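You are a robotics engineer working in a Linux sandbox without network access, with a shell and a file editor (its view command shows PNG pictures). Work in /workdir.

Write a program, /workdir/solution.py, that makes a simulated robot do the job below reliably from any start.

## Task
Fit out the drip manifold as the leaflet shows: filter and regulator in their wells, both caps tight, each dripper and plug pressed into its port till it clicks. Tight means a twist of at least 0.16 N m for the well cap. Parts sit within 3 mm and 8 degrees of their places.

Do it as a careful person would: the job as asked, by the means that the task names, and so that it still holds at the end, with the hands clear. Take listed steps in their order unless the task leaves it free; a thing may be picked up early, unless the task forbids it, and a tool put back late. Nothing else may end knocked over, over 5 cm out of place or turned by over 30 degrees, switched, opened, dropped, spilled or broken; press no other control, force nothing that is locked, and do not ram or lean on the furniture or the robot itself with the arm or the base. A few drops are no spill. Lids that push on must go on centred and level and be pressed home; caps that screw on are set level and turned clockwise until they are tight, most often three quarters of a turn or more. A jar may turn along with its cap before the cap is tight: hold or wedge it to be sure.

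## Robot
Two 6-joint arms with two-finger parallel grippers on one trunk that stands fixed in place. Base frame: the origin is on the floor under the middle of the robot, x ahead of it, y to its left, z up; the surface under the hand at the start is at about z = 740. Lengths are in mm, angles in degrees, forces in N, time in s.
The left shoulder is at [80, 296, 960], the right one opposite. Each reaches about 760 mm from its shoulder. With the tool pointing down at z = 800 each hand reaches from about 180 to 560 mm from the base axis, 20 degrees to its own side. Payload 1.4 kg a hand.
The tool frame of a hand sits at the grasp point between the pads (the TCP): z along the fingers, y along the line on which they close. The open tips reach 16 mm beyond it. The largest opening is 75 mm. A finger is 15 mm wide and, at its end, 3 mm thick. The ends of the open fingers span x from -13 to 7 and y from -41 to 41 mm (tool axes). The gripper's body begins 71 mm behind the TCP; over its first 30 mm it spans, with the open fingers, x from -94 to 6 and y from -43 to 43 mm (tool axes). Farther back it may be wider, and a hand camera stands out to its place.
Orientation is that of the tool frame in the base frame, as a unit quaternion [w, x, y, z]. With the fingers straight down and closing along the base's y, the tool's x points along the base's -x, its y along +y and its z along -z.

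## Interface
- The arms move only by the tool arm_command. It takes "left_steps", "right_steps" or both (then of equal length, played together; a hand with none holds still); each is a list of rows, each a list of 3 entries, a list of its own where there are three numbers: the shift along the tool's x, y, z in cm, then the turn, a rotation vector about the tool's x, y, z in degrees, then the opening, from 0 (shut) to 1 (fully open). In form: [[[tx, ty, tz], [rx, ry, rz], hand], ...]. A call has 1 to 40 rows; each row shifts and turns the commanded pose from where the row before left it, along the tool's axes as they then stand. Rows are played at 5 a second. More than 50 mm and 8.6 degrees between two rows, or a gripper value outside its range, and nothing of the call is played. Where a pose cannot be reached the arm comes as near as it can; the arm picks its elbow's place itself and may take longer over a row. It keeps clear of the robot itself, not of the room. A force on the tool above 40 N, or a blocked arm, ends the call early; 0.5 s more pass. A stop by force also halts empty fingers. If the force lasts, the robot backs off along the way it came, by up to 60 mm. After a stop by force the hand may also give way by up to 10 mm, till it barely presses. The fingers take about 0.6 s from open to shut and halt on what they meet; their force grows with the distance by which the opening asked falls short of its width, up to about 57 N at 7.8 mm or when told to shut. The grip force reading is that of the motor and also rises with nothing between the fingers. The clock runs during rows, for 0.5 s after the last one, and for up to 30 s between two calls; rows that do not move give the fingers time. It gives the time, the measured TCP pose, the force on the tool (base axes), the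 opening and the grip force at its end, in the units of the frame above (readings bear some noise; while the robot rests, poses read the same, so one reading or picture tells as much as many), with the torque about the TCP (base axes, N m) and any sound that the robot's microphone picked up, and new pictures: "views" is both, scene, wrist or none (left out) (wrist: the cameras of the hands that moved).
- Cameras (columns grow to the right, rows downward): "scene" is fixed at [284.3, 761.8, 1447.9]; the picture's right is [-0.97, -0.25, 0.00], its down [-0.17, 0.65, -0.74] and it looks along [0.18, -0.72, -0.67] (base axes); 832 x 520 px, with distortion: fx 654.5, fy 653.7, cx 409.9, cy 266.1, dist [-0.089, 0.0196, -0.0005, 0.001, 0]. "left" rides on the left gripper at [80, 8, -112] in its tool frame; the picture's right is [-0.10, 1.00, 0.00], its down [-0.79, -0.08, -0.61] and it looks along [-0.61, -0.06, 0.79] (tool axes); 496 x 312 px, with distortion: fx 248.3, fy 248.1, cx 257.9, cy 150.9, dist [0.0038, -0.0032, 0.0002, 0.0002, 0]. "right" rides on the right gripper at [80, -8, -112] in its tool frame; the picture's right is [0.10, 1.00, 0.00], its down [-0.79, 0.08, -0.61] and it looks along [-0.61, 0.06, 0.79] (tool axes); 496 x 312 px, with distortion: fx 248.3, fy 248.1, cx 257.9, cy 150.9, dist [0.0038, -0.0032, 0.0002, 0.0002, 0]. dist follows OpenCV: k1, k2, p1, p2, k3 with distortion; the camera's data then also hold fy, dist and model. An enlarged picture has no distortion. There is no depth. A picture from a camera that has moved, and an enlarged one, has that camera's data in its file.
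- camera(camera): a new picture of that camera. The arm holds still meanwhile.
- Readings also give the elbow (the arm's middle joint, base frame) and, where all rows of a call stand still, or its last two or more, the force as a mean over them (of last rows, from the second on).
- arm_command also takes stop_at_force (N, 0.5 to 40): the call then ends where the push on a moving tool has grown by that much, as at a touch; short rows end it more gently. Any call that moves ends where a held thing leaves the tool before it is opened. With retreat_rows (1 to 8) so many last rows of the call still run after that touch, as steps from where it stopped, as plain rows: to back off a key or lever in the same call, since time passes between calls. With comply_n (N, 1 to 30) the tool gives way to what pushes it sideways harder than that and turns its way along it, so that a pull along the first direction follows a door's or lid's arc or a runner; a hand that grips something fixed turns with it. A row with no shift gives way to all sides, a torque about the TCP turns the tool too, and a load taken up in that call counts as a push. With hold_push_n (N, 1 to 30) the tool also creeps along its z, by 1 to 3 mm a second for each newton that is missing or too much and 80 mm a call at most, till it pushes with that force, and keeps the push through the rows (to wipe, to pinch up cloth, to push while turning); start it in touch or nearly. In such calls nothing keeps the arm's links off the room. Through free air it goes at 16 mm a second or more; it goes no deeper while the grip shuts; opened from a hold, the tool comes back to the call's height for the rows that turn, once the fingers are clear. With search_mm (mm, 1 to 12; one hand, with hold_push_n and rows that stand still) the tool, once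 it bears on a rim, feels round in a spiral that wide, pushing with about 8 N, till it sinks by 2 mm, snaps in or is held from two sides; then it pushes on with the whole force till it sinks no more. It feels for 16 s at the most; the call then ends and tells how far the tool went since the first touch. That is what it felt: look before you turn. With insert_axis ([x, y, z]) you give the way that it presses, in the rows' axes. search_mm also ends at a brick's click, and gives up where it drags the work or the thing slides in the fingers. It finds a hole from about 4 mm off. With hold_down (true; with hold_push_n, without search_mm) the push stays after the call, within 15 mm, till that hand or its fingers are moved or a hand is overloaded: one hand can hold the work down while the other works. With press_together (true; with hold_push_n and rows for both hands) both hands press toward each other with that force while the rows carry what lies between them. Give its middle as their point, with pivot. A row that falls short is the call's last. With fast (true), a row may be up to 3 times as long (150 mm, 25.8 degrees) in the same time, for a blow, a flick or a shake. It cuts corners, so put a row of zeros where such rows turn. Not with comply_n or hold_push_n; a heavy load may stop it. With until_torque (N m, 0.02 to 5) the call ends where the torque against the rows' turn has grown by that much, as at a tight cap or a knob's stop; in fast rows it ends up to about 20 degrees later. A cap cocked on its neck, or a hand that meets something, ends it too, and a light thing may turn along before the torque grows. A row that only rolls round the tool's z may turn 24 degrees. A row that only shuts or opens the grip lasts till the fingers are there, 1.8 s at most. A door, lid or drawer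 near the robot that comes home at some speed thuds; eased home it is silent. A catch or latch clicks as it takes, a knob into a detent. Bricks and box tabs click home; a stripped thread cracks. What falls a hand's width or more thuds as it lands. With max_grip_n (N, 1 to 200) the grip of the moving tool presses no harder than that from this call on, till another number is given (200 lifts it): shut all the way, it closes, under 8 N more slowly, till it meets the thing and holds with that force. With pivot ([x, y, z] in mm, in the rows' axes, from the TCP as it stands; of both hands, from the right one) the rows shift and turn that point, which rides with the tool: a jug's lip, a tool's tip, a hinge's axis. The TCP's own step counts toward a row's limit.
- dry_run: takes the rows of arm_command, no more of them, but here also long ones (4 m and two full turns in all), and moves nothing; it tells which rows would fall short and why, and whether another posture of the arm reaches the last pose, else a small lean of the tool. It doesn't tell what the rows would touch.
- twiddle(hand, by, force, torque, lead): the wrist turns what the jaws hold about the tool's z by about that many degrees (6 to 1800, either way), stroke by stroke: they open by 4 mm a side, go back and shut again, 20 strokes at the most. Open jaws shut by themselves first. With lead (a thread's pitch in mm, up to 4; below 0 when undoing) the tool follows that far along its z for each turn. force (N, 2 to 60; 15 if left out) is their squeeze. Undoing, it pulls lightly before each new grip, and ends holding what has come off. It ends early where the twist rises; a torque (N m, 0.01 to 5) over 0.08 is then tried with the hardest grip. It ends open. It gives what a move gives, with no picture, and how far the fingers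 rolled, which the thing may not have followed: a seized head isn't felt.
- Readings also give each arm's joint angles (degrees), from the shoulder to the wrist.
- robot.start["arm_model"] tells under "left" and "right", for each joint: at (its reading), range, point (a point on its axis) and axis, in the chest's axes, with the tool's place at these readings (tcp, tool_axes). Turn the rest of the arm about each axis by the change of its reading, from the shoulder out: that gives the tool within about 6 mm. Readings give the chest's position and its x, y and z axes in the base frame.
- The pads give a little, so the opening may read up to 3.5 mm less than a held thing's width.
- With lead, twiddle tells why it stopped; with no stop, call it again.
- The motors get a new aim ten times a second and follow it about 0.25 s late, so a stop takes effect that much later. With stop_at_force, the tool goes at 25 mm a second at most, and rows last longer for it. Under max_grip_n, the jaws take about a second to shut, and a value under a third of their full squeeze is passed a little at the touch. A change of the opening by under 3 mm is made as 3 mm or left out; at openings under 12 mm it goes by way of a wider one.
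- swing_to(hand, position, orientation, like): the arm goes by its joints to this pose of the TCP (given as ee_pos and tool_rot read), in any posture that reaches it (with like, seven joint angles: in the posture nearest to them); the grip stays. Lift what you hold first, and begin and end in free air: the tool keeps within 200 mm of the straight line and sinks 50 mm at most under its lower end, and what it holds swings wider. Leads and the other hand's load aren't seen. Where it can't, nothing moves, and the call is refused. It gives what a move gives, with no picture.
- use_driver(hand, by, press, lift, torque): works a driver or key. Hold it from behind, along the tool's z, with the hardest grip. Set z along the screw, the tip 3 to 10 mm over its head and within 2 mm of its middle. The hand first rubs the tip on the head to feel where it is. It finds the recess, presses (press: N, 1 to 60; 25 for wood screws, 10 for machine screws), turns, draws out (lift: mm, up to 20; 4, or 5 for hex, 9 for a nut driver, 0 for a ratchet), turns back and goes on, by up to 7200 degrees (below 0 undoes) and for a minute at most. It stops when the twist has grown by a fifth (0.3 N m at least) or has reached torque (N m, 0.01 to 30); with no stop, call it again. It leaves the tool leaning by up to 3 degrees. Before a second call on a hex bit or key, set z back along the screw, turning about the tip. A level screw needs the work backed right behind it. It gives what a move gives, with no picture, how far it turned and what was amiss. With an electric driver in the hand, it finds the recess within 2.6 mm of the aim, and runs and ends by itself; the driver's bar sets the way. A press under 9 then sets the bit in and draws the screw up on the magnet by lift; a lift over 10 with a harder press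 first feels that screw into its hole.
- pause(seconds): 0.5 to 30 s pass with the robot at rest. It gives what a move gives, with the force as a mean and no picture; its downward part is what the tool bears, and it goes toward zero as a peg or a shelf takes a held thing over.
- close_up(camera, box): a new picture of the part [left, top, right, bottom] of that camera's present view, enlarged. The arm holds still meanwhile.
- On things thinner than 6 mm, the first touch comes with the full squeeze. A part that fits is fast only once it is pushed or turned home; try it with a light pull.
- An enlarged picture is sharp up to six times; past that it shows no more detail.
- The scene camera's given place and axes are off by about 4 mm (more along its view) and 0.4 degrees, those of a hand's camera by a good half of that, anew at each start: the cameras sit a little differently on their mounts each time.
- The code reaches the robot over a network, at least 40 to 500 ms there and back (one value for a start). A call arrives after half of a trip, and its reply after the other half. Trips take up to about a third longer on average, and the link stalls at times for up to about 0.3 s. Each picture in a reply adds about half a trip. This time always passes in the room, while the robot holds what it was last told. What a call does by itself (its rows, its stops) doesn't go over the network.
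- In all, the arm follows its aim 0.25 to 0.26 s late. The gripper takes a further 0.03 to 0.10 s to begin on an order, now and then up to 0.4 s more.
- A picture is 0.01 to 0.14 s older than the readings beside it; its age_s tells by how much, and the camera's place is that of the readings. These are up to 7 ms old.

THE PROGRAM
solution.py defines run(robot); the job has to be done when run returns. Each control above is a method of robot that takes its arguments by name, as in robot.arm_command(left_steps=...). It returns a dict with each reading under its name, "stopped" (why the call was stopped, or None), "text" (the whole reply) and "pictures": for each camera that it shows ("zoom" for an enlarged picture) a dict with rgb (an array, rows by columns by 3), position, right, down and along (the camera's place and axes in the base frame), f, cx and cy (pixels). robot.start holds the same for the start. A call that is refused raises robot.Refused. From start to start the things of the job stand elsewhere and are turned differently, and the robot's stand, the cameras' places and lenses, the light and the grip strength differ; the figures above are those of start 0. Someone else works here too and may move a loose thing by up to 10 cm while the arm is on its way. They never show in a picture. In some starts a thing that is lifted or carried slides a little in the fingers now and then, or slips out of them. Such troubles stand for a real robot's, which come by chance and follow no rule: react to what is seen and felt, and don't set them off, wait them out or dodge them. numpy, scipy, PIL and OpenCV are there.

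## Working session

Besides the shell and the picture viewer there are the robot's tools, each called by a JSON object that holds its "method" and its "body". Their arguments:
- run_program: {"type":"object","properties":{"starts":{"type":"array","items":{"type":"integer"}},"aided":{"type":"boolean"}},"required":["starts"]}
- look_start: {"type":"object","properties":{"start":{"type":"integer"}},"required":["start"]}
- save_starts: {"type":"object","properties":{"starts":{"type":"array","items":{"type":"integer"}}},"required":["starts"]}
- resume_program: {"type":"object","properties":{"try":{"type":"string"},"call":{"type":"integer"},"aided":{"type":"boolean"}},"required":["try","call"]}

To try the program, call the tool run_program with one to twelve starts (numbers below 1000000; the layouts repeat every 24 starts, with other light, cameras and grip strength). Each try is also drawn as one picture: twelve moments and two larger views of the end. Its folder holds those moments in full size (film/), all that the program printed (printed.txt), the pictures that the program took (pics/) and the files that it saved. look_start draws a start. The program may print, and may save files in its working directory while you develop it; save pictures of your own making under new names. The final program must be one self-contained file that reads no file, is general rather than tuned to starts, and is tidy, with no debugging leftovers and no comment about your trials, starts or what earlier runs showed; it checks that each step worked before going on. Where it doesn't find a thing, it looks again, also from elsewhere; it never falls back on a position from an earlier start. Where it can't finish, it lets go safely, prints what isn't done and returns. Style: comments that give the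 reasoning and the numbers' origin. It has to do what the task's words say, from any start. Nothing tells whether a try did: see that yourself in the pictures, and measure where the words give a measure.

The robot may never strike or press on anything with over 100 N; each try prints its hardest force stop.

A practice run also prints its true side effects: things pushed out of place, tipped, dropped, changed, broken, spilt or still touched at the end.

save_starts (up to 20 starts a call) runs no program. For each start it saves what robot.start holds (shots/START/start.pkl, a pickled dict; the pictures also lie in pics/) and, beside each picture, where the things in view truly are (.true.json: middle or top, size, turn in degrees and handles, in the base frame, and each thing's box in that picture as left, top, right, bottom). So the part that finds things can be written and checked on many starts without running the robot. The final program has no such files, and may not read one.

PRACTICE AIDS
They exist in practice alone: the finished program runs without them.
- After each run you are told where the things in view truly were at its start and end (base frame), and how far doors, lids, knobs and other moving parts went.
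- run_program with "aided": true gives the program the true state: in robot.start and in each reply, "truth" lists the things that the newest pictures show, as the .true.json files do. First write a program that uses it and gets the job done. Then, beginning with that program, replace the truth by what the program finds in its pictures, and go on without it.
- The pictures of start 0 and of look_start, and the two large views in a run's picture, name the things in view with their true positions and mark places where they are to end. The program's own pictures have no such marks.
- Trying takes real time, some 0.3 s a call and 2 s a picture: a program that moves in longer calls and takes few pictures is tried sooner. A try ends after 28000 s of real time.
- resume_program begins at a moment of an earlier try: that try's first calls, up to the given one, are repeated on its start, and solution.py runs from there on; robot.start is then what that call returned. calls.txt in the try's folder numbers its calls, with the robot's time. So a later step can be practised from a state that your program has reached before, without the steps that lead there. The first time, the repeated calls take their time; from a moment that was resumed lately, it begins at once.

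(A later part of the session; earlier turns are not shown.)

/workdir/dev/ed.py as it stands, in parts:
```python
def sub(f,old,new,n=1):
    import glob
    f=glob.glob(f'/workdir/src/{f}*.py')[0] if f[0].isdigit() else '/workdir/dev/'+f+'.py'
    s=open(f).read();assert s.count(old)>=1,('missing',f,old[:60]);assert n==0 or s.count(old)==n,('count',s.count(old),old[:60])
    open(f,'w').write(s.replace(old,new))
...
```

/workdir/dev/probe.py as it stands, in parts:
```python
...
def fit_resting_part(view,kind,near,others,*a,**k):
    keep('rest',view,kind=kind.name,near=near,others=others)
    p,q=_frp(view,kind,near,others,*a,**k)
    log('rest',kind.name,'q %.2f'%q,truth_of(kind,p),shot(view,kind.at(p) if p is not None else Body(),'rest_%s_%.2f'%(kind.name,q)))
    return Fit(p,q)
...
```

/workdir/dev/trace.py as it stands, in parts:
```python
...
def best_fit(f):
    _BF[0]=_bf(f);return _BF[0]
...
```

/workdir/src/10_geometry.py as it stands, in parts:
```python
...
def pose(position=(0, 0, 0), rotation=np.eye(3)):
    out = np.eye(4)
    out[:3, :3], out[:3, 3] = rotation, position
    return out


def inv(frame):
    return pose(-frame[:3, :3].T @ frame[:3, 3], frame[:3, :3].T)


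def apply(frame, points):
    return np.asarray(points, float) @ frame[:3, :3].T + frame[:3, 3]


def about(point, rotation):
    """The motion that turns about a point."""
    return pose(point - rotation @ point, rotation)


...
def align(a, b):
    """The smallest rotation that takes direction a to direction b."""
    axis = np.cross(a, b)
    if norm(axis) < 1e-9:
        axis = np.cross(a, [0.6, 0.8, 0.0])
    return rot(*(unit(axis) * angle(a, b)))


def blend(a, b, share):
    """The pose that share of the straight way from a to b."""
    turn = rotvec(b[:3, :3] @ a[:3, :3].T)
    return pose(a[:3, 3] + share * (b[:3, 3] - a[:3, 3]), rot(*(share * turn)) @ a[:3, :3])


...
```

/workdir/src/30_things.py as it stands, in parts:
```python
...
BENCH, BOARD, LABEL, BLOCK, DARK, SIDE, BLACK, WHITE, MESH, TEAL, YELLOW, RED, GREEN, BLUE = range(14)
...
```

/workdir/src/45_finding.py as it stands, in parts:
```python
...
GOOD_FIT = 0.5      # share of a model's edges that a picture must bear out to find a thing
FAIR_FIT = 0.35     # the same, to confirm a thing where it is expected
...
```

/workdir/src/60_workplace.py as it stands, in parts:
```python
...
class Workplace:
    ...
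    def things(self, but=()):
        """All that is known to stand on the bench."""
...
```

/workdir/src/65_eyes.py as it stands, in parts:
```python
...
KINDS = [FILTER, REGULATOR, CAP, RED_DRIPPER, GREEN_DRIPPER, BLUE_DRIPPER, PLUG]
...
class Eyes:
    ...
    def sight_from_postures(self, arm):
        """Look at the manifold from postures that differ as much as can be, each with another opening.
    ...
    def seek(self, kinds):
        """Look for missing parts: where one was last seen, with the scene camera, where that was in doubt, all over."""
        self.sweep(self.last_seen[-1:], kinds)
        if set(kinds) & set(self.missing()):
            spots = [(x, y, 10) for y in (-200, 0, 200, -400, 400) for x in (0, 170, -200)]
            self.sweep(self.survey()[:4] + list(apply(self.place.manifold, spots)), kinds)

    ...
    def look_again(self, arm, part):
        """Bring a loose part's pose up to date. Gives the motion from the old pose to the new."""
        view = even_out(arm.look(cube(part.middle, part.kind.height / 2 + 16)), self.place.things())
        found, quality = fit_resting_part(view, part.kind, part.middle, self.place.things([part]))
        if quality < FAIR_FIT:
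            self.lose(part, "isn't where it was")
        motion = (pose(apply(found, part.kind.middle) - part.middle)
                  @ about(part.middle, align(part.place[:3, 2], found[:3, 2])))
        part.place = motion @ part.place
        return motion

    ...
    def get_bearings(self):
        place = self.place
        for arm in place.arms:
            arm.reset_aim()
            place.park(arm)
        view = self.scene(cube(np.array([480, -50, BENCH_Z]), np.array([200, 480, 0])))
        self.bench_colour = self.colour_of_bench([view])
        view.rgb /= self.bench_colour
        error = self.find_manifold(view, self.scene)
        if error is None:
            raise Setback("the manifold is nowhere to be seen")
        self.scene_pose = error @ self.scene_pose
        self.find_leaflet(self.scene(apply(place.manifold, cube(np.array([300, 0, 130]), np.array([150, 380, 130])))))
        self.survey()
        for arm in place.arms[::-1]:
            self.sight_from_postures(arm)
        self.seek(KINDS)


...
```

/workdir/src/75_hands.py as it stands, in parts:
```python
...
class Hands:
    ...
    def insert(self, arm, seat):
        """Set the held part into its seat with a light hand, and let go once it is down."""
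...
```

```bash
cd /workdir && cat src/70_plan.py src/75_hands.py
```

```text
# --------------------------------------------------------------------------------------
# Planning. A part that lies on its side has to turn by a right angle on its way, so the hand
# takes it leaning one way and sets it leaning the other. Each choice has a merit: 1 where
# there is room and reach to spare, 0 where there is none.
# --------------------------------------------------------------------------------------

Grip = namedtuple("Grip", "merit pose width lean skew")     # the pose is the part's, in the tool frame
Hold = namedtuple("Hold", "merit arm grip tool opening")    # a hand at a part that rests somewhere
Plan = namedtuple("Plan", "merit part take goal")
Stroke = namedtuple("Stroke", "merit part arm start end")
NO_HOLD, NO_PLAN = Hold(0.0, None, None, None, None), Plan(0.0, None, None, None)

PAD_POINTS = {(-1.5, 0, 6): 1.0, (0, 0, 8.5): 0.95, (2, 0, 10.5): 0.8}      # with their merits
SPINS = np.array([pose(rotation=rot(z=spin)) for spin in np.arange(0, 360, 7.5)])
HOVER = 40.0    # mm above a part from where the hand looks at it and goes straight down
RAKE_OPENING, RAKE_LENGTH = 3.0, 70.0


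@lru_cache
def grips(kind):
    """Square across its axis, to fit it; or askew, by two of its rims, which only serves to shift it."""
    pinches = [(1.0, neck * UP, 2 * kind.radius, 0) for neck in kind.necks]
    outline = np.array([(0, side * r, z) for r, z in zip(kind.solid.r, kind.solid.z) for side in (1, -1)])
    for skew in (-75, -60, -45, -30, -15, 15, 30, 45, 60, 75):
        turned = outline @ rot(x=skew).T
        ends = [turned[:, 1].argmin(), turned[:, 1].argmax()]
        _, width, stagger = np.ptp(turned[ends], axis=0)
        # Rims that lie far from opposite each other let the part twist out.
        if stagger < 13 and width < 50:
            pinches.append((0.6 * (1 - stagger / 25), outline[ends].mean(0), width, skew))
    return [Grip(merit * pad_merit, pose(pad, pointing(0, lean).T @ rot(x=skew)) @ pose(-middle), width, lean, skew)
            for merit, middle, width, skew in pinches for pad, pad_merit in PAD_POINTS.items() for lean in range(-180, 180, 5)]


def merit_of(amount, ample):
    """Rises steeply from none, and still a little beyond what is ample."""
    share = np.maximum(amount, 0) / ample
    return 0.9 * np.minimum(share, 1) + 0.1 * share / (share + 1)


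def ranked(choices):
    return sorted((choice for choice in choices if choice.merit > 0), key=lambda choice: -choice.merit)


def best_hold(place, arm, part, where, choice, gaps=(22, 14, 8), least=0.0):
    """The best way for a hand to be at a part with one of some grips, its fingers open by one of the gaps.
    The part is round, so the hand may be anywhere round its axis."""
    tools = (where @ SPINS @ np.linalg.inv([grip.pose for grip in choice])[:, None]).reshape(-1, 4, 4)
    merits, widths = np.repeat([(grip.merit, grip.width) for grip in choice], len(SPINS), axis=0).T
    # On a slanting line the fingers would push a part into the bench or lift it off it.
    merits *= (1 - 1.5 * tools[:, 2, 1] ** 2) * (tools[:, 2, 2] < -0.3)
    left = np.flatnonzero(merits > least)
    joints, spare = arm.solve(tools[left])
    merits[left] *= merit_of(spare + 3, 12) * merit_of(np.nan_to_num(joints[:, 2]), 55) * (spare >= 0)
    left, best, count = left[np.argsort(-merits[left])], NO_HOLD, 8
    # Working out the room takes time, so it is done for the most promising first, till none left can win.
    while len(left) and merits[left[0]] > least:
        batch, left, count = left[:count], left[count:], min(2 * count, 200)
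        for gap in gaps:
            bonus = merit_of(gap, gaps[0]) ** 0.5
            hopeful, room = batch, np.full(len(batch), 12.0)
            for height in (0, HOVER / 2, HOVER, None):
                total = merits[hopeful] * bonus * merit_of(room, 6)
                hopeful, room, total = (each[total > least] for each in (hopeful, room, total))
                if len(hopeful) and height is not None:
                    room = np.minimum(room, place.room(arm, raised(tools[hopeful], height), widths[hopeful] + gap, [part], 12))
            if len(hopeful):
                i, least = hopeful[total.argmax()], 1.02 * total.max()
                best = Hold(total.max(), arm, choice[i // len(SPINS)], tools[i], widths[i] + gap)
    return best


def hold_to_set(place, arm, part, goal, grip, least=0.0):
    """A part is let go a little above its goal, and by a small opening."""
    return best_hold(place, arm, part, raised(goal, 3), [grip._replace(merit=1)], (10,), least)


def grips_at_seat(place, part, seat):
    """For each arm, the grips with which it can set a part into a seat, and how well."""
    return {arm: ranked(grip._replace(merit=grip.merit * hold_to_set(place, arm, part, seat, grip).merit)
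                        for grip in grips(part.kind) if abs(grip.lean) <= 65 and not grip.skew)
            for arm in place.arms}


def best_take(place, part, where, choices):
    """The best hold of either arm, each with its own choice of grips."""
    best = NO_HOLD
    for arm, choice in choices.items():
        if choice:
            best = (ranked([best, best_hold(place, arm, part, where, choice, least=best.merit)]) + [best])[0]
    return best


def free_places(place, part):
    """Poses in which a part could rest on the bare bench, at the roomiest spots within easy reach."""
    spots = np.array([(x, y, BENCH_Z) for x in range(280, 561, 20) for y in range(-440, 441, 20)])
    room, chosen = place.things([part]).distance(spots + 10 * UP, 70.0) - 0.05 * norm(spots[:, :2] - (400, 0)), []
    while len(chosen) < 10 and room.max() > 20:
        chosen.append(spots[room.argmax()])
        room[norm(spots - chosen[-1]) < 110] = 0
    return [part.kind.resting(spot, yaw, tilt) for spot in chosen for tilt in part.kind.tilts if tilt in (0, 90)
            for yaw in (range(0, 360, 30) if tilt else [0])]


def plan_shifting(place, part, for_seat):
    """The best way to move a part to a place where one of the grips for its seat can take it.
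    The search passes over whatever can't beat the best so far by a tenth."""
    takes = ranked(best_hold(place, arm, part, part.place, [grip for grip in grips(part.kind) if grip.lean // 30 == group])
                   for arm in place.arms for group in range(-6, 6))
    onward = ranked(Plan(best_take(place, part, goal, for_seat).merit, part, None, goal) for goal in free_places(place, part))
    best = NO_PLAN
    for plan in onward:
        for take in takes:
            bound = take.merit * plan.merit
            if bound > 1.1 * best.merit:
                merit = bound * hold_to_set(place, take.arm, part, plan.goal, take.grip, best.merit / bound).merit
                if merit > best.merit:
                    best = Plan(merit, part, take, plan.goal)
    return best


def plan_raking(place, part):
    """The best stroke that draws a part to where it is nearer to an arm's easy reach, 400 mm from its shoulder,
    and has more room. The fingers slope down beyond the part, so that their underside sweeps it along."""
    others, body, best = place.things([part]), part.kind.at(part.place), Stroke(0.0, part, None, None, None)
    tips = hand_balls("left")
    tips = (tips[:, :3] + RAKE_OPENING * tips[:, 4:] * (0, 1, 0))[tips[:, 2] > -35]
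    drops = np.arange(0, 45)[:, None, None] * UP
    for arm in place.arms:
        for yaw in range(0, 360, 15):
            way = rot(z=yaw)[:, 0]
            lane = part.middle - np.linspace(0, RAKE_LENGTH, 8)[:, None] * way
            room = others.distance(lane, 60.0) - part.kind.radius
            ease = room - 0.5 * abs(norm((lane - shoulder(arm.side))[:, :2]) - 400)
            promise = 0.3 * merit_of(ease[-1] - ease[0], 30) * (room[2:].min() > 5)
            if promise <= best.merit:
                continue
            beyond = (body.boxes[1][0] - part.middle)[2] * UP + (part.kind.radius + 14) * way
            tools = np.array([pose(part.middle + beyond + 10 * UP, pointing(yaw, lean) @ rot(z=roll)) @ pose(-15 * UP)
                              for lean in range(0, 66, 5) for roll in range(-180, 180, 30)])
            tools = tools[arm.solve(tools)[1] > 0]
            for tool in tools:
                # Down till the fingers are 6 mm into the part, which the soft wrist turns into 1 or 2 N.
                points = apply(tool, tips) - drops
                touch = (body.distance(points.reshape(-1, 3), 1.0).reshape(len(drops), -1) < 0) | (points[..., 2] < BENCH_Z + 10)
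                tool[2, 3] -= touch.any(1).argmax() + 6
            ends = pose(-RAKE_LENGTH * way) @ tools
            gaps = [place.room(arm, each, RAKE_OPENING, [part]) for each in (tools, raised(tools, HOVER), (tools + ends) / 2, ends)]
            merits = promise * merit_of(np.min(gaps, axis=0), 8) * (0.5 - 0.5 * tools[:, 2, 2])
            if merits.max(initial=0) > best.merit:
                best = Stroke(merits.max(), part, arm, tools[merits.argmax()], ends[merits.argmax()])
    return best


# --------------------------------------------------------------------------------------
# The hands' work. Each step checks its own outcome and raises a Setback where it failed.
# --------------------------------------------------------------------------------------

# Where to try for a port, in mm from where it is seen: away from the camera, which is the unsure
# direction, and across. The port's chamfer takes a barb from 2 mm off.
SEARCH = [(0, 0), (0, 0), (2, 0), (-2, 0), (0, 0), (0, 1.7), (0, -1.7), (4, 0), (-4, 0), (2, 1.7), (-2, -1.7), (2, -1.7), (-2, 1.7)]
THREAD_PITCH, THREAD_LENGTH = 3.0, 9.0      # mm, from how a cap sinks as it is turned
# 0.16 N m are asked for. The rest covers the wrist's friction, which wavers by 0.1 N m; the pads slip at 0.9.
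TIGHT = 0.45


class Hands:
    def __init__(self, place, eyes):
        self.place, self.eyes = place, eyes

    def come_over(self, arm, tool, height=HOVER):
        arm.local = np.eye(4)
        self.place.travel(arm, arm.solve(raised(tool, height))[0])

    def close_round(self, arm, tool, force=200):
        """Down over a part, with a halt above it to line up, and shut: gently first, so that it isn't flicked away."""
        if arm.tool[2, 3] > tool[2, 3] + 25:
            arm.move(raised(tool, 22), 8)
            arm.settle(raised(tool, 22), 2.0)
        arm.move(tool, 5)
        arm.settle(tool, 1.3)
        arm.set_fingers(0, min(force, 25))
        arm.set_fingers(0, force)

    def let_go(self, arm):
        """Unwind the joints first, or the hand would spring when the fingers open."""
        arm.follow([arm.joints] * 2, touching=True)
        arm.held = None
        arm.set_fingers(arm.width + 12)
        arm.move(raised(arm.tool, HOVER), 10)

    def pick_up(self, part, hold):
        arm = hold.arm
        arm.opening = hold.opening
        self.come_over(arm, hold.tool)
        # Close to the board, what counts is the place of the part and the fingers against the board's.
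        if Body(MANIFOLD, self.place.manifold).distance(part.middle[None], 99)[0] < 30:
            self.eyes.correct_near(arm, part.middle)
        tool = self.eyes.look_again(arm, part) @ hold.tool
        if self.place.room(arm, np.array([tool, raised(tool, 22)]), hold.opening, [part]).min() < -3:
            raise Setback(f"the {part.kind.name} lies otherwise than it seemed")
        self.close_round(arm, tool, 25 if hold.grip.skew else 200)
        grip = inv(arm.tool) @ part.place
        arm.held, arm.grip = part, pose((0, hold.grip.pose[1, 3] - grip[1, 3], 0)) @ grip
        self.taken_at = arm.tool
        arm.move(raised(arm.tool, HOVER), 10)
        self.eyes.check_hold(arm)

    def hold_for(self, arm, goal):
        """How to set the held part at a goal, as it now sits in the fingers."""
        return hold_to_set(self.place, arm, arm.held, goal, Grip(1, arm.grip, arm.width + 1, None, None))

    def set_down(self, arm, goal=None):
        """Lay the held part on the bench: at a goal, else at any free place, else where it came from."""
        part, hold = arm.held, NO_HOLD if goal is None else self.hold_for(arm, goal)
        if not hold.merit:
            hold = max((self.hold_for(arm, goal) for goal in free_places(self.place, part)), key=lambda hold: hold.merit)
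        tool = hold.tool if hold.merit else raised(self.taken_at, 3)
        self.come_over(arm, tool)
        arm.move(raised(tool, 8), 10)
        arm.settle(raised(tool, 8), 3.0)
        arm.move(raised(tool, -3), 4, touching=True)
        part.place = raised(tool, -3) @ arm.grip
        self.let_go(arm)
        self.eyes.look_again(arm, part)

    def shift(self, plan):
        self.pick_up(plan.part, plan.take)
        self.set_down(plan.take.arm, plan.goal)

    def rake(self, stroke):
        """Reach over a part with shut fingers, bear on it lightly and draw it along."""
        arm, part = stroke.arm, stroke.part
        arm.opening = RAKE_OPENING
        self.come_over(arm, stroke.start)
        part_was = part.middle
        self.eyes.look_again(arm, part)
        if norm(part.middle - part_was) > 12:
            raise Setback(f"the {part.kind.name} lies otherwise than it seemed")
        start, end = (pose(part.middle - part_was) @ tool for tool in (stroke.start, stroke.end))
        arm.move(raised(start, 15), 8)
        arm.settle(raised(start, 15), 2.0)
        arm.move(start, 4, touching=True)
        arm.move(end, 4, touching=True)
        part.place = end @ inv(start) @ part.place
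        arm.move(raised(end, HOVER), 10)
        self.eyes.look_again(arm, part)

    def line_up(self, arm, seat):
        """Bring the held part 10 mm above a seat's mouth and measure both with the same camera.
        Gives the tool pose at which the part is in the seat."""
        for _ in range(3):
            hold = self.hold_for(arm, seat.rest)
            if not hold.merit:
                break
            self.come_over(arm, hold.tool, seat.depth + 30)
            arm.move(raised(hold.tool, seat.depth + 10), 8)
            seen = self.eyes.check_hold(arm)
            now = hold.tool @ arm.grip
            if seen and angle(now[:3, 2], UP) < 3:
                self.eyes.correct_near(arm, seat.mouth)
                return pose(seat.rest[:3, 3] - now[:3, 3]) @ about(now[:3, 3], align(now[:3, 2], UP)) @ hold.tool
        raise Setback(f"the {arm.held.kind.name} sits badly in the fingers")

    def insert(self, arm, seat):
        """Set the held part into its seat with a light hand, and let go once it is down."""
        def height():
            return (arm.tool @ arm.grip - seat.rest)[2, 3]

        clicks = arm.clicks
        for i, offset in enumerate(SEARCH):
            if i % 4 == 0:
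                tool = self.line_up(arm, seat)
            aside = rot(z=heading(seat.mouth - (tool @ arm.mount)[:3, 3])) @ (*offset, 0)
            # On the last millimetres only the shoulder moves, so no other joint can jerk the part aside.
            down = np.eye(6)[1] / -jacobian(arm.side, arm.joints)[2, 1]
            hover = arm.tool_at(arm.solve(pose(aside + seat.depth * UP) @ tool)[0] - 3 * down)
            arm.move(hover, 8)
            arm.settle(hover, 0.8, arm.grip[:3, 3])
            arm.follow([arm.joints + (height() - seat.depth + more) * down for more in (0, 2, 4)], push=1.5)
            # A cap sinks too little for its entry to be felt.
            if height() < seat.depth - 3 or seat.kind is CAP:
                for push in (3, 6):
                    if height() > 1:
                        arm.move(pose(aside) @ tool, 5, push=push)
                self.eyes.feel_hold(arm)
                if height() < 2.5:
                    seat.part, seat.fast = arm.held, seat.fastening == "press" and arm.clicks > clicks
                    seat.part.place = seat.rest
                    return self.let_go(arm)
                arm.move(raised(arm.tool, seat.depth - height()), 8, touching=True)
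        raise Setback(f"the {seat.kind.name} doesn't go in")

    def confirm(self, arm, seat):
        if not self.eyes.sits_right(arm, seat):
            raise Setback(f"the {seat.kind.name} doesn't seem to sit right")

    def press(self, seat):
        """Take a dripper or plug from above, where the wrist is over it and doesn't give way, and push till it clicks."""
        upright = [grip._replace(merit=grip.merit * (1 - abs(grip.lean - 12) / 50))
                   for grip in grips(seat.kind) if 0 < grip.lean < 40 and not grip.skew]
        hold = best_take(self.place, seat.part, seat.rest, dict.fromkeys(self.place.arms, upright))
        if not hold.merit:
            raise Setback(f"no hand gets above the {seat.kind.name}")
        arm = hold.arm
        arm.opening = hold.opening
        self.come_over(arm, hold.tool)
        self.confirm(arm, seat)
        clicks = arm.clicks
        self.close_round(arm, hold.tool)
        joints, top = arm.joints, arm.tool[2, 3]
        # A fit takes up to 25 N, and friction swallows some. At a reading of 40 N the robot would back off.
        for push in range(14, 45, 5):
            if arm.clicks > clicks or arm.width < 2 or arm.tool[2, 3] < top - 6 or norm(arm.reply[arm.side + "_force"]) > 34:
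                break
            arm.follow([joints] * 2, push=push)
        seat.fast = arm.clicks > clicks
        self.let_go(arm)
        if not seat.fast:
            raise Setback(f"the {seat.kind.name} didn't click")
        self.confirm(arm, seat)

    def plan_stroke(self, seat):
        """The arm and its poses, 3 degrees apart, for the longest clockwise stroke round a cap.
        At a lean of 15 degrees the wrist is right above the cap and hardly moves."""
        strokes = []
        for arm in self.place.arms:
            for lean in range(10, 41, 5):
                tools = np.array([pose(seat.home[:3, 3] + 22 * UP, pointing(-turn, lean)) for turn in range(0, 720, 3)])
                joints, spare = arm.solve(tools)
                clear = (self.place.room(arm, tools, 62, [seat.part]) > 3) & (spare > 4) & (joints[:, 2] > 42)
                runs = np.split(tools, np.flatnonzero(~clear | (np.diff(joints[:, 5], prepend=0) < 0)))
                stroke = max(runs, key=len)[1:]
                strokes.append((len(stroke) * (1 - abs(lean - 15) / 50), arm, stroke))
        return max(strokes, key=lambda choice: choice[0])[1:]

    def screw(self, seat):
        """Turn a cap clockwise, stroke by stroke, till it resists."""
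        arm, stroke = self.plan_stroke(seat)
        arm.opening = 62
        self.come_over(arm, raised(stroke[-1], THREAD_LENGTH))
        self.confirm(arm, seat)
        height, twists = (seat.part.place - seat.home)[2, 3], []
        arm.move(raised(stroke[-1], height + 3), 8)
        while not seat.fast and height > -THREAD_LENGTH / 2:
            arm.set_fingers(62)
            back = arm.solve(raised(stroke[::3], max(height, 0) + 2))[0][::-1]
            arm.follow(back)
            # What the wrist reads while it turns in free air is its own friction.
            arm.follow(back[-2:-1])
            twists.append(arm.reply[arm.side + "_moment"][2])
            self.close_round(arm, raised(stroke[3], max(height, 0)))
            if abs(arm.width - 2 * CAP.radius) > 5:
                break
            start, turn, twist = arm.tool, 0, 0
            while turn < 3 * (len(stroke) - 4) and not seat.fast:
                # The twist rises over the last 20 degrees, so steps of 12 can't pass it by.
                turn = min(turn + (12 if twist < 0.12 else 2), 3 * (len(stroke) - 4))
                arm.move(raised(about(seat.mouth, rot(z=-turn)) @ start, -THREAD_PITCH * turn / 360), 16, push=3)
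                twist = arm.reply[arm.side + "_moment"][2] - np.median(twists)
                seat.fast = twist > TIGHT
            height -= THREAD_PITCH * turn / 360
            arm.follow([arm.joints], touching=True)
        seat.part.place = seat.home if seat.fast else seat.rest
        self.let_go(arm)
        if not seat.fast:
            raise Setback("a cap doesn't get tight")
        self.confirm(arm, seat)

    def recover(self):
        """After a setback: hands empty and in free air."""
        for arm in self.place.arms:
            if arm.held is None and arm.opening == 0:
                arm.set_fingers(arm.width + 12)
            if arm.stopped:
                arm.back_off()
            elif self.place.room(arm, arm.tool[None], arm.width)[0] < 8:
                arm.move(raised(arm.tool, HOVER), 10)
            if arm.held is not None:
                self.eyes.check_hold(arm)
                self.set_down(arm)
```

```bash
cd /workdir && cat src/80_job.py; cat dev/x0.py dev/probe.py dev/trace.py dev/common.py dev/ed.py dev/build.py
```

```text
# --------------------------------------------------------------------------------------
# The job.
# --------------------------------------------------------------------------------------

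# The leaflet's steps in their order. Its view from above and the labels on the board give the
# ports, which are counted from the wells.
STEPS = [(FILTER, [FILTER_WELL]), (REGULATOR, [REGULATOR_WELL]), (CAP, [FILTER_WELL, REGULATOR_WELL]),
         (RED_DRIPPER, [NEAR_PORTS[0], FAR_PORTS[2]]), (GREEN_DRIPPER, [FAR_PORTS[0], NEAR_PORTS[3]]),
         (BLUE_DRIPPER, [NEAR_PORTS[1], FAR_PORTS[3]]), (PLUG, [FAR_PORTS[1], NEAR_PORTS[2]])]


class Seat:
    """Where a part belongs: its pose when it is home, and when it has only been set in."""

    def __init__(self, kind, spot, manifold):
        self.kind, self.part, self.fast, self.done = kind, None, False, False
        self.fastening, mouth, home, self.proud = (
            (None, WELL_TOP, 25.5, 0.0) if kind in (FILTER, REGULATOR) else
            ("screw", WELL_TOP, 54.0, THREAD_LENGTH) if kind is CAP else ("press", PORT_TOP, 40.5, 1.2))
        self.home, self.rest = (manifold @ pose((*spot, height)) for height in (home, home + self.proud))
        self.mouth, self.depth = apply(manifold, (*spot, mouth)), mouth - home - self.proud

    def highest(self):
        """How far above home its part may be by now. A barb is in its port while it is 2 mm deep."""
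        return 2.5 if self.fast or not self.fastening else self.proud + max(self.depth - 2, 1.8)


class Job:
    def __init__(self, robot):
        self.place = Workplace(robot)
        self.eyes = Eyes(self.place)
        self.hands = Hands(self.place, self.eyes)
        self.troubles, self.seats = (Setback, robot.Refused), []

    def inspect(self, seat):
        """Look at a seat from up to three sides. A part that none of them shows rightly in it counts as loose again."""
        for arm in self.eyes.face(seat.mouth + 10 * UP, 220, slant=45, count=3):
            if self.eyes.sits_right(arm, seat):
                return
        part, seat.part, seat.fast = seat.part, None, False
        self.eyes.lose(part, "isn't in its seat")

    def loose(self, kind):
        return [part for part in self.place.parts if part.kind is kind and all(seat.part is not part for seat in self.seats)]

    def make_handier(self, choices, least=0.0):
        """Move one of some parts, each with its grips for its seat, to where it is easier to take: by
        carrying it or by raking it. Tells whether there was a way with more than the least merit."""
        ways = [way for part, for_seat in choices
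                for way in (plan_shifting(self.place, part, for_seat), plan_raking(self.place, part))]
        way = max(ways, key=lambda way: way.merit)
        if way.merit > least:
            (self.hands.rake if isinstance(way, Stroke) else self.hands.shift)(way)
        return way.merit > least

    def gather(self):
        """Bring nearer each part that no hand would get at once the manifold is full."""
        for part in list(self.place.parts):
            full = copy(self.place)
            full.parts = [part] + [Part(seat.kind, seat.home) for seat in self.seats
                                   if KINDS.index(seat.kind) < KINDS.index(part.kind)]
            if best_take(full, part, part.place, dict.fromkeys(full.arms, grips(part.kind))).merit < 0.3:
                seat = next(seat for seat in self.seats if seat.kind is part.kind)
                self.make_handier([(part, grips_at_seat(full, part, seat.rest))])

    def fetch(self, seats):
        """Bring a part to one of some seats, or to a place from which it can be brought there."""
        place, kind = self.place, seats[0].kind
        self.eyes.seek([kind])
        if not self.loose(kind):
            raise Setback(f"no {kind.name} is to be seen")
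        pairs = [(part, seat, grips_at_seat(place, part, seat.rest)) for part in self.loose(kind) for seat in seats]
        take, part, seat = max(((best_take(place, part, part.place, choices), part, seat) for part, seat, choices in pairs),
                               key=lambda choice: choice[0].merit)
        if take.merit < 0.35 and self.make_handier([pair[::2] for pair in pairs[::len(seats)]], take.merit):
            return
        if not take.merit:
            self.eyes.lose(part, "seems to lie where no hand gets at it")
        self.hands.pick_up(part, take)
        self.hands.insert(take.arm, seat)

    def fill(self, seats):
        """Do one of the leaflet's steps. What was begun before a setback is first looked at afresh."""
        for seat in seats:
            if seat.part is not None and not seat.done:
                self.inspect(seat)
        for _ in range(12):     # a part takes two rounds, and one more each time it is shifted
            left = sorted((seat for seat in seats if not seat.done), key=lambda seat: seat.part is None)
            if not left:
                return
            if left[0].part is None:
                self.fetch(left)
            else:
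                finish = {"press": self.hands.press, "screw": self.hands.screw}.get(left[0].fastening)
                (self.inspect if left[0].fast or not finish else finish)(left[0])
                left[0].done = True
        raise Setback(f"no {seats[0].kind.name} comes to lie handy")

    def persist(self, step, *arguments):
        """Do a step, starting it afresh after each setback, till the same one has come a fourth time."""
        setbacks = []
        while True:
            try:
                self.hands.recover()
                return step(*arguments)
            except self.troubles as trouble:
                setbacks.append(str(trouble))
                if len(setbacks) > 12 or setbacks.count(str(trouble)) > 3:
                    raise
                print("Trying again:", trouble)

    def do(self):
        self.persist(self.eyes.get_bearings)
        self.seats = [Seat(kind, spot, self.place.manifold) for kind, spots in STEPS for spot in spots]
        with suppress(*self.troubles):
            self.persist(self.gather)
        for kind, _ in STEPS:
            self.persist(self.fill, [seat for seat in self.seats if seat.kind is kind])

    def stand_clear(self):
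        for arm in self.place.arms:
            with suppress(*self.troubles):
                self.persist(self.place.park, arm)


def run(robot):
    job = Job(robot)
    try:
        job.do()
    except job.troubles as trouble:
        print("Giving up:", trouble)
    job.stand_clear()
    left = [seat.kind.name for seat in job.seats if not seat.done] if job.seats else ["all parts"]
    print("Not fitted: " + ", ".join(left) if left else "All parts are fitted.")
import sys,pickle
np.set_printoptions(precision=2,suppress=True,linewidth=190)
def quiet(): sys.stdout=open('out.txt','w',buffering=1)
def extra(r): return [x for x in r['text'].split('\n') if not x.startswith(('left_','right_','chest','time')) and 'joints allow' not in x]
DOWN=np.diag([-1.,1,-1])
def toolR(az,tilt=0,roll=0): return rot(z=az)@rot(y=-tilt)@DOWN@rot(z=roll)
def jgo(a,q,speed=6):
    if np.ndim(q)==2:
        q,sp=a.solve(q);assert sp>-1,(q,sp)
    q0=a.joints;n=int(abs(q-q0).max()/speed*1.3)+2
    a.follow([q0+(q-q0)*(1-np.cos(np.pi*(i+1)/n))/2 for i in range(n)])
def park(a): jgo(a,np.array([85*OUTWARD[a.side],-5,105,70,0,0.]))
# ---- development probe: logs and overlays
import time as _t, os as _os
_N=[0];_ROBOT=[None];_TRUTH={};_NOW=[0.]
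def _draw(v,B,gap=1.):
    im=np.clip(v.rgb[:,:,::-1]*[118,135,145],0,255).astype(np.uint8).copy()
    if B.pieces:
        for u in v.project(B.edges(v.eye,gap)[0]):
            if abs(u).max()<3000: cv2.circle(im,tuple((u*16).astype(int)),8,(0,255,0),-1,cv2.LINE_AA,4)
    return im
def shot(v,B,tag,gap=1.):
    _N[0]+=1;cv2.imwrite('o%03d_%s.jpg'%(_N[0],tag.replace(' ','_')),_draw(v,B,gap));return 'o%03d'%_N[0]
def log(*a): print('%6.1f #%d'%(_NOW[0],_CALLS[0]),*a,file=_LOG,flush=True)
_PIC=[0];_LOG=None;_CALLS=[0]
_KEY={'red dripper':'red dripper','green dripper':'green dripper','blue dripper':'blue dripper','plug':'blanking plug','filter':'mesh filter','regulator':'pressure regulator','cap':'well cap'}
def truth_of(kind,place):
    if place is None: return ''
    m=apply(place,kind.middle);T=[t for t in _TRUTH.get('t') or [] if t['name']==_KEY[kind.name]]
    s='at %s yaw %.0f tilt %.1f'%(m.round(1),heading(place[:,2]),angle(place[:3,2],UP))
    if T:
        t=min(T,key=lambda t:norm(t['centre']-m));s+=' | TRUE err %s yaw %s tilt %s'%((m-t['centre']).round(1),t['yaw'],t['tilt'])
    return s
class _Abort(BaseException): pass
class _Spy:
    def __init__(s,r): s._r=r;s.start=r.start;s.Refused=r.Refused
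    def __getattr__(s,n):
        def f(**k):
            r=getattr(s._r,n)(**k);_CALLS[0]+=1;_NOW[0]=r.get('time',_NOW[0])
            if n=='close_up':_PIC[0]+=1
            if _PIC[0]>330 or _CALLS[0]>2200: raise _Abort
            if r.get('truth'):
                _TRUTH['t']=r['truth'];S=_TRUTH.setdefault('seen',{})
                for t in r['truth']:
                    key=(*t['centre'],t['yaw'],t['tilt']);L=S.setdefault(t['name'],[])
                    if key not in L:
                        if len(L)>=(2 if t['name'][:3] in 'red gre blu bla wel' else 1) and t['name']!=_TRUTH.get('busy'): log('   CHANGED',t['name'],key)
                        L.append(key)
            if n!='close_up':
                e=[x for x in extra(r) if x and not x.startswith('truth')]
                if e or r['stopped']: log('   <',n,r['stopped'] or '',e)
            return r
        return f
def spy(robot):
    global _LOG
    _LOG=open('log.txt','w');return _Spy(robot)
_frp=fit_resting_part
def fit_resting_part(view,kind,near,others,*a,**k):
    keep('rest',view,kind=kind.name,near=near,others=others)
    p,q=_frp(view,kind,near,others,*a,**k)
    log('rest',kind.name,'q %.2f'%q,truth_of(kind,p),shot(view,kind.at(p) if p is not None else Body(),'rest_%s_%.2f'%(kind.name,q)))
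    return Fit(p,q)
_sm=Eyes.sight_manifold
def _sight(s,view,freedom,*a,**k):
    p0=view.place;_Q[0]=0;ok=_sm(s,view,freedom,*a,**k);m=view.place@inv(p0)
    log('sight',ok,'q %.2f'%_Q[0],apply(m,freedom.pivot)-freedom.pivot,rotvec(m),shot(view,s.place.things(),'man_%.2f'%_Q[0],2.5));return ok
Eyes.sight_manifold=_sight
_fe=fit_edges;_Q=[0]
def fit_edges(*a,**k):
    r=_fe(*a,**k);_Q[0]=max(_Q[0],r[1]);return r
_vi=View.__init__
def _vinit(s,picture,place,bench,*a,**k):
    _vi(s,picture,place,bench,*a,**k);s._pic=picture['rgb'];s._bench=bench
View.__init__=_vinit
def keep(tag,v,**k):
    with open('views.pkl','ab') as f: pickle.dump(_plain(dict(k,tag=tag,n=_N[0]+1,pic=cv2.imencode('.png',v._pic)[1],bench=v._bench,place=v.place,cover=v.cover,f=v.f,cx=v.centre[0],cy=v.centre[1],truth=_TRUTH.get('t'))),f)
def _plain(x):
    if isinstance(x,dict): return {k:_plain(v) for k,v in x.items()}
    if isinstance(x,Body): return ('Body',[(type(s).__name__,dict(c=s.hull.points,p=s.paint) if isinstance(s,Hull) else s.__dict__,pl) for s,pl in x.pieces])
    if isinstance(x,Freedom): return ('Freedom',x.__dict__)
    return x
# ---- development trace of the job
def _wrap(cls,name,pre=None,post=None):
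    f=getattr(cls,name)
    def g(s,*a,**k):
        st=pre(s,*a,**k) if pre else None
        try: r=f(s,*a,**k)
        except Setback as e:
            if not hasattr(e,'_l'): e._l=1;log('SETBACK in',name,':',e)
            raise
        if post: post(s,r,st,*a,**k)
        return r
    setattr(cls,name,g)
def _T(kind,near):
    T=[t for t in _TRUTH.get('t') or [] if t['name']==_KEY[kind.name]]
    if not T: return ''
    t=min(T,key=lambda t:norm(t['centre']-near));return 'TRUE %s y%.0f t%.0f'%(t['centre'],t['yaw'],t['tilt'])
def _hd(h): T=h.tool;return '%.2f %s L%.0f sl%.0f g%s sk%s open%.0f q%s'%(h.merit,h.arm.side,np.degrees(np.arctan2(-T[2,0],-T[2,2])),np.degrees(np.arcsin(T[2,1])),h.grip.lean,h.grip.skew,h.opening,h.arm.solve(T)[0].round())
def _busy(kind): _TRUTH['busy']=_KEY[kind.name]
_wrap(Hands,'pick_up',lambda s,p,h:(_busy(p.kind),log('PICK',p.kind.name,p.middle.round(),_hd(h))),lambda s,r,st,p,h:log('  picked w %.1f/%.1f F %.0f'%(h.arm.width,h.grip.width,h.arm.reply[h.arm.side+'_gripper_force']),'vs plan',apply(h.arm.grip,p.kind.middle)-apply(h.grip.pose,p.kind.middle),'%.1f deg'%angle(h.arm.grip[:3,2],h.grip.pose[:3,2])))
_wrap(Hands,'set_down',lambda s,a,g=None:log('SET DOWN',None if g is None else g[:3,3].round()))
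_SEAT=[None]
def _ins(s,a,seat): _SEAT[0]=seat;log('INSERT',seat.kind.name,seat.mouth[:2].round(),_hd(s.hold_for(a,seat.rest)) if s.hold_for(a,seat.rest).merit else 'NO HOLD');_TRIES[0]=0
_TRIES=[0]
def _ins2(s,r,st,a,seat): _SEAT[0]=None;log('  inserted tries',_TRIES[0],'fast',seat.fast,_T(seat.kind,seat.mouth))
_wrap(Hands,'insert',_ins,_ins2)
def _fol(a,r,st,path,push=0,**k):
    if push and push!=3 or push and _SEAT[0]:
        e=''
        if _SEAT[0] and push<10: e=inv(pose(_SEAT[0].rest[:3,3]))@a.tool@a.grip;e='%s -> %s tilt %.1f %s'%(st.round(1),e[:3,3].round(1),angle(e[:3,2],UP),_T(_SEAT[0].kind,_SEAT[0].mouth));_TRIES[0]+=push==1.5
        log('  push',push,e or a.tool[:3,3],a.reply[a.side+'_force'])
    elif push: _TW.append(a.reply[a.side+'_moment'][2])
_TW=[]
_wrap(Arm,'follow',lambda a,*x,**k:(a.tool@a.grip-_SEAT[0].rest)[:3,3] if _SEAT[0] and a.grip is not None else np.zeros(3),_fol)
def _set(a,r,st,goal,within,point=(0,0,0)):
    if _CALLS[0]-st>5: log('  settle n',_CALLS[0]-st,within,apply(goal,point)-apply(a.tool,point),rotvec(goal@inv(a.tool)),'lags',a.lags.round(1).tolist())
_wrap(Arm,'settle',lambda *a,**k:_CALLS[0],_set)
_wrap(Hands,'press',lambda s,seat:(_SEAT.__setitem__(0,None),log('PRESS',seat.kind.name)))
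_wrap(Hands,'screw',lambda s,seat:(_SEAT.__setitem__(0,None),_TW.clear(),log('SCREW stroke',3*len(s.plan_stroke(seat)[1]))),lambda s,r,st,seat:log('  twists n',len(_TW),'median %.2f'%np.median(_TW),_TW[-12:]))
_wrap(Hands,'recover',lambda s:(_SEAT.__setitem__(0,None),log('RECOVER')))
_LV=[None]
_wrap(Arm,'look',None,lambda a,r,st,*x:_LV.__setitem__(0,r))
def _truepose(s,kind,near):
    T=[t for t in _TRUTH.get('t') or [] if t['name']==_KEY[kind.name]]
    if not T or _W[0] is None: return None
    t=min(T,key=lambda t:norm(t['centre']-near));return apply(_W[0],t['centre']),t['tilt']
_W=[None]
def _ch(s,r,g,a):
    k=a.held.kind;keep('hand',_LV[0],kind=k.name,grip=g,others=s.place.things().moved(inv(a.tool)));P=a.tool@a.grip;m=apply(P,k.middle);t=_truepose(s,k,m)
    log('  inhand',r,'q %.2f'%_QH[0],'moved',(apply(a.grip,k.middle)-apply(g,k.middle)).round(1),'%.1f deg'%angle(a.grip[:3,2],g[:3,2]),'w %.1f'%a.width,'' if t is None else 'ERR %s %.0f'%((m-t[0]).round(1),angle(P[:3,2],UP)-t[1]),shot(_LV[0],k.at(a.grip),'hand'))
_wrap(Eyes,'check_hold',lambda s,a:a.grip,_ch)
_fh=fit_held_part;_QH=[0];_BF=[None];_bf=best_fit
def fit_held_part(*a):
    r=_fh(*a);_QH[0]=r.quality;return r
def best_fit(f):
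    _BF[0]=_bf(f);return _BF[0]
def _me(s,r,st,a,seat):
    f=_BF[0];e=inv(seat.home)@f.place;keep('seat',_LV[0],kind=seat.kind.name,home=seat.home,others=s.place.things([seat.part]))
    log('  sits',r,seat.kind.name,'q %.2f'%f.quality,e[:3,3].round(1),'tilt %.1f'%angle(e[:3,2],UP),_T(seat.kind,seat.mouth),shot(_LV[0],seat.kind.at(f.place),'seat'))
_wrap(Eyes,'sits_right',None,_me)
for _n in ('inspect','fetch','fill'): _wrap(Job,_n)
_wrap(Eyes,'seek',lambda s,k:s.missing() and log('SEEK',[k.name for k in s.missing()]))
_wrap(Hands,'rake',lambda s,r:(_busy(r.part.kind),log('RAKE',r.part.kind.name,r.part.middle.round(),'%.2f'%r.merit,r.arm.side,r.arm.solve(r.start)[0].round(),'lean %.0f'%angle(r.start[:3,2],-UP),(r.end-r.start)[:2,3].round())))
def _gb(s,r,st):
    log('BEARINGS missing',[k.name for k in s.missing()],'M',s.place.manifold[:2,3],'%.1f'%heading(s.place.manifold[:,0]))
    for a in s.place.arms: log('  arm',a.side,apply(a.base,shoulder(a.side))-shoulder(a.side),a.shift.round(),a.offsets.round(1))
    b=_TRUTH.get('seen',{}).get('dripper block')
    if b: _W[0]=s.place.manifold@inv(pose((*b[0][:2],740),rot(z=b[0][3]+90))@pose([-10,280,0]))
_wrap(Eyes,'get_bearings',None,_gb)
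_run=run
def run(robot):
    t0=_t.time()
    try: _run(spy(robot))
    except _Abort: print('ABORTED')
    log('END real %.0f s cpu %.0f s pics %d'%(_t.time()-t0,_t.process_time(),_PIC[0]))
import pickle,json,glob,sys,time,os
for _f in sorted(glob.glob('/workdir/src/[0-9]*.py')): exec(compile(open(_f).read(),_f,'exec'))
from mont import mont
np.set_printoptions(precision=2,suppress=True,linewidth=170)
def things(s):
    T={}
    for c in ('scene','left','right'):
        for t in json.load(open(f'/workdir/shots/{s%24}/pics/000_{c}.true.json'))['things']: T[(t['name'],tuple(t['centre']))]=t
    return list(T.values())
def trueM(s):
    b=[t for t in things(s) if t['name']=='dripper block'][0]
    return pose(np.array(b['centre'])-[0,0,9],rot(z=b['yaw']+90))@pose([-10,280,0])
def draw(v,B,s=1,gap=1.5,im=None,col=(0,255,0)):
    if im is None: im=cv2.resize(np.clip(v.rgb[:,:,::-1]*[118,135,145],0,255).astype(np.uint8),None,fx=s,fy=s,interpolation=cv2.INTER_CUBIC).copy()
    if B.pieces:
      X,_=B.edges(v.eye,gap)
      for u in v.project(X):
        if abs(u).max()<3000: cv2.circle(im,tuple((((u+.5)*s-.5)*16).astype(int)),9,col,-1,cv2.LINE_AA,4)
    return im
def undist(d):
    d=dict(d);K=np.array([[d['f'],0,d['cx']],[0,d['fy'],d['cy']],[0,0,1]]);K2=K.copy();K2[1,1]=d['f']
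    d['rgb']=cv2.undistort(d['rgb'],K,np.array(d.pop('dist')),None,K2);return d
KIND={'red':RED_DRIPPER,'gre':GREEN_DRIPPER,'blu':BLUE_DRIPPER,'bla':PLUG,'mes':FILTER,'pre':REGULATOR,'wel':CAP}
def _unplain(x):
    if isinstance(x,dict): return {k:_unplain(v) for k,v in x.items()}
    if isinstance(x,tuple) and isinstance(x[0],str) and x[0]=='Freedom':
        f=Freedom.__new__(Freedom);f.__dict__=x[1];return f
    if isinstance(x,tuple) and isinstance(x[0],str) and x[0]=='Body':
        B=Body()
        for n,d,pl in x[1]:
            if n=='Hull': s=Hull(d['c'],d['p'])
            else: s=globals()[n].__new__(globals()[n]);s.__dict__=d
            B.pieces.append((s,pl))
        return B
    return x
def kept(run,tag=None):
    f=open(f'{run}/views.pkl','rb')
    while True:
        try:d=pickle.load(f)
        except EOFError:return
        if tag in(None,d['tag']): d['run']=run;yield _unplain(d)
def view_of(d):
    return View(dict(d,rgb=cv2.imdecode(d['pic'],1)),d['place'],d['bench'],d['cover'])
BYNAME={k.name:k for k in KINDS}
def sub(f,old,new,n=1):
    import glob
    f=glob.glob(f'/workdir/src/{f}*.py')[0] if f[0].isdigit() else '/workdir/dev/'+f+'.py'
    s=open(f).read();assert s.count(old)>=1,('missing',f,old[:60]);assert n==0 or s.count(old)==n,('count',s.count(old),old[:60])
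    open(f,'w').write(s.replace(old,new))
def between(f,a,b,new):
    import glob
    f=glob.glob(f'/workdir/src/{f}*.py')[0] if f[0].isdigit() else '/workdir/dev/'+f+'.py'
    s=open(f).read();i=s.index(a);j=s.index(b,i+1) if b else len(s)
    open(f,'w').write(s[:i]+new+s[j:])
import sys,glob
s=''.join(open(f).read() for f in sorted(glob.glob('/workdir/src/[0-9]*.py')))
for f in sys.argv[1:]: s+='\n'+open('/workdir/dev/'+f+'.py').read()
open('/workdir/solution.py','w').write(s.rstrip()+'\n')
compile(s,'solution.py','exec');print(len(s.splitlines()),'lines')
```

```bash
cd /workdir && cat > /tmp/e.py <<'EOF'
import sys;sys.path.insert(0,'/workdir/dev')
from ed import *
sub('65','''        found, quality = fit_resting_part(view, part.kind, part.middle, self.place.things([part]))
        if quality < FAIR_FIT:
''','''        fit = fit_resting_part(view, part.kind, part.middle, self.place.things([part]))
        if fit.quality < GOOD_FIT and part.kind.paint == WHITE:
            view.shaded = True
            fit = best_fit([fit, fit_resting_part(view, part.kind, part.middle, self.place.things([part]))])
        if fit.quality < FAIR_FIT:
''')
sub('65','''        motion = (pose(apply(found, part.kind.middle) - part.middle)
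                  @ about(part.middle, align(part.place[:3, 2], found[:3, 2])))''','''        motion = (pose(apply(fit.place, part.kind.middle) - part.middle)
                  @ about(part.middle, align(part.place[:3, 2], fit.place[:3, 2])))''')
sub('65','''            self.sight_from_postures(arm)
        self.seek(KINDS)
''','''            self.sight_from_postures(arm)
''')
sub('80','''        for part in list(self.place.parts):
            full = copy(self.place)''','''        self.eyes.seek(KINDS)
        for part in 2 * self.place.parts:       # one stroke of the rake may not be enough
            full = copy(self.place)''')
sub('75','''        part.place = end @ inv(start) @ part.place
''','''        part.place = blend(start, end, 0.8) @ inv(start) @ part.place      # it slips a little under the fingers
''')
EOF
python /tmp/e.py && python dev/build.py x0 probe trace
```

```text
2074 lines
```

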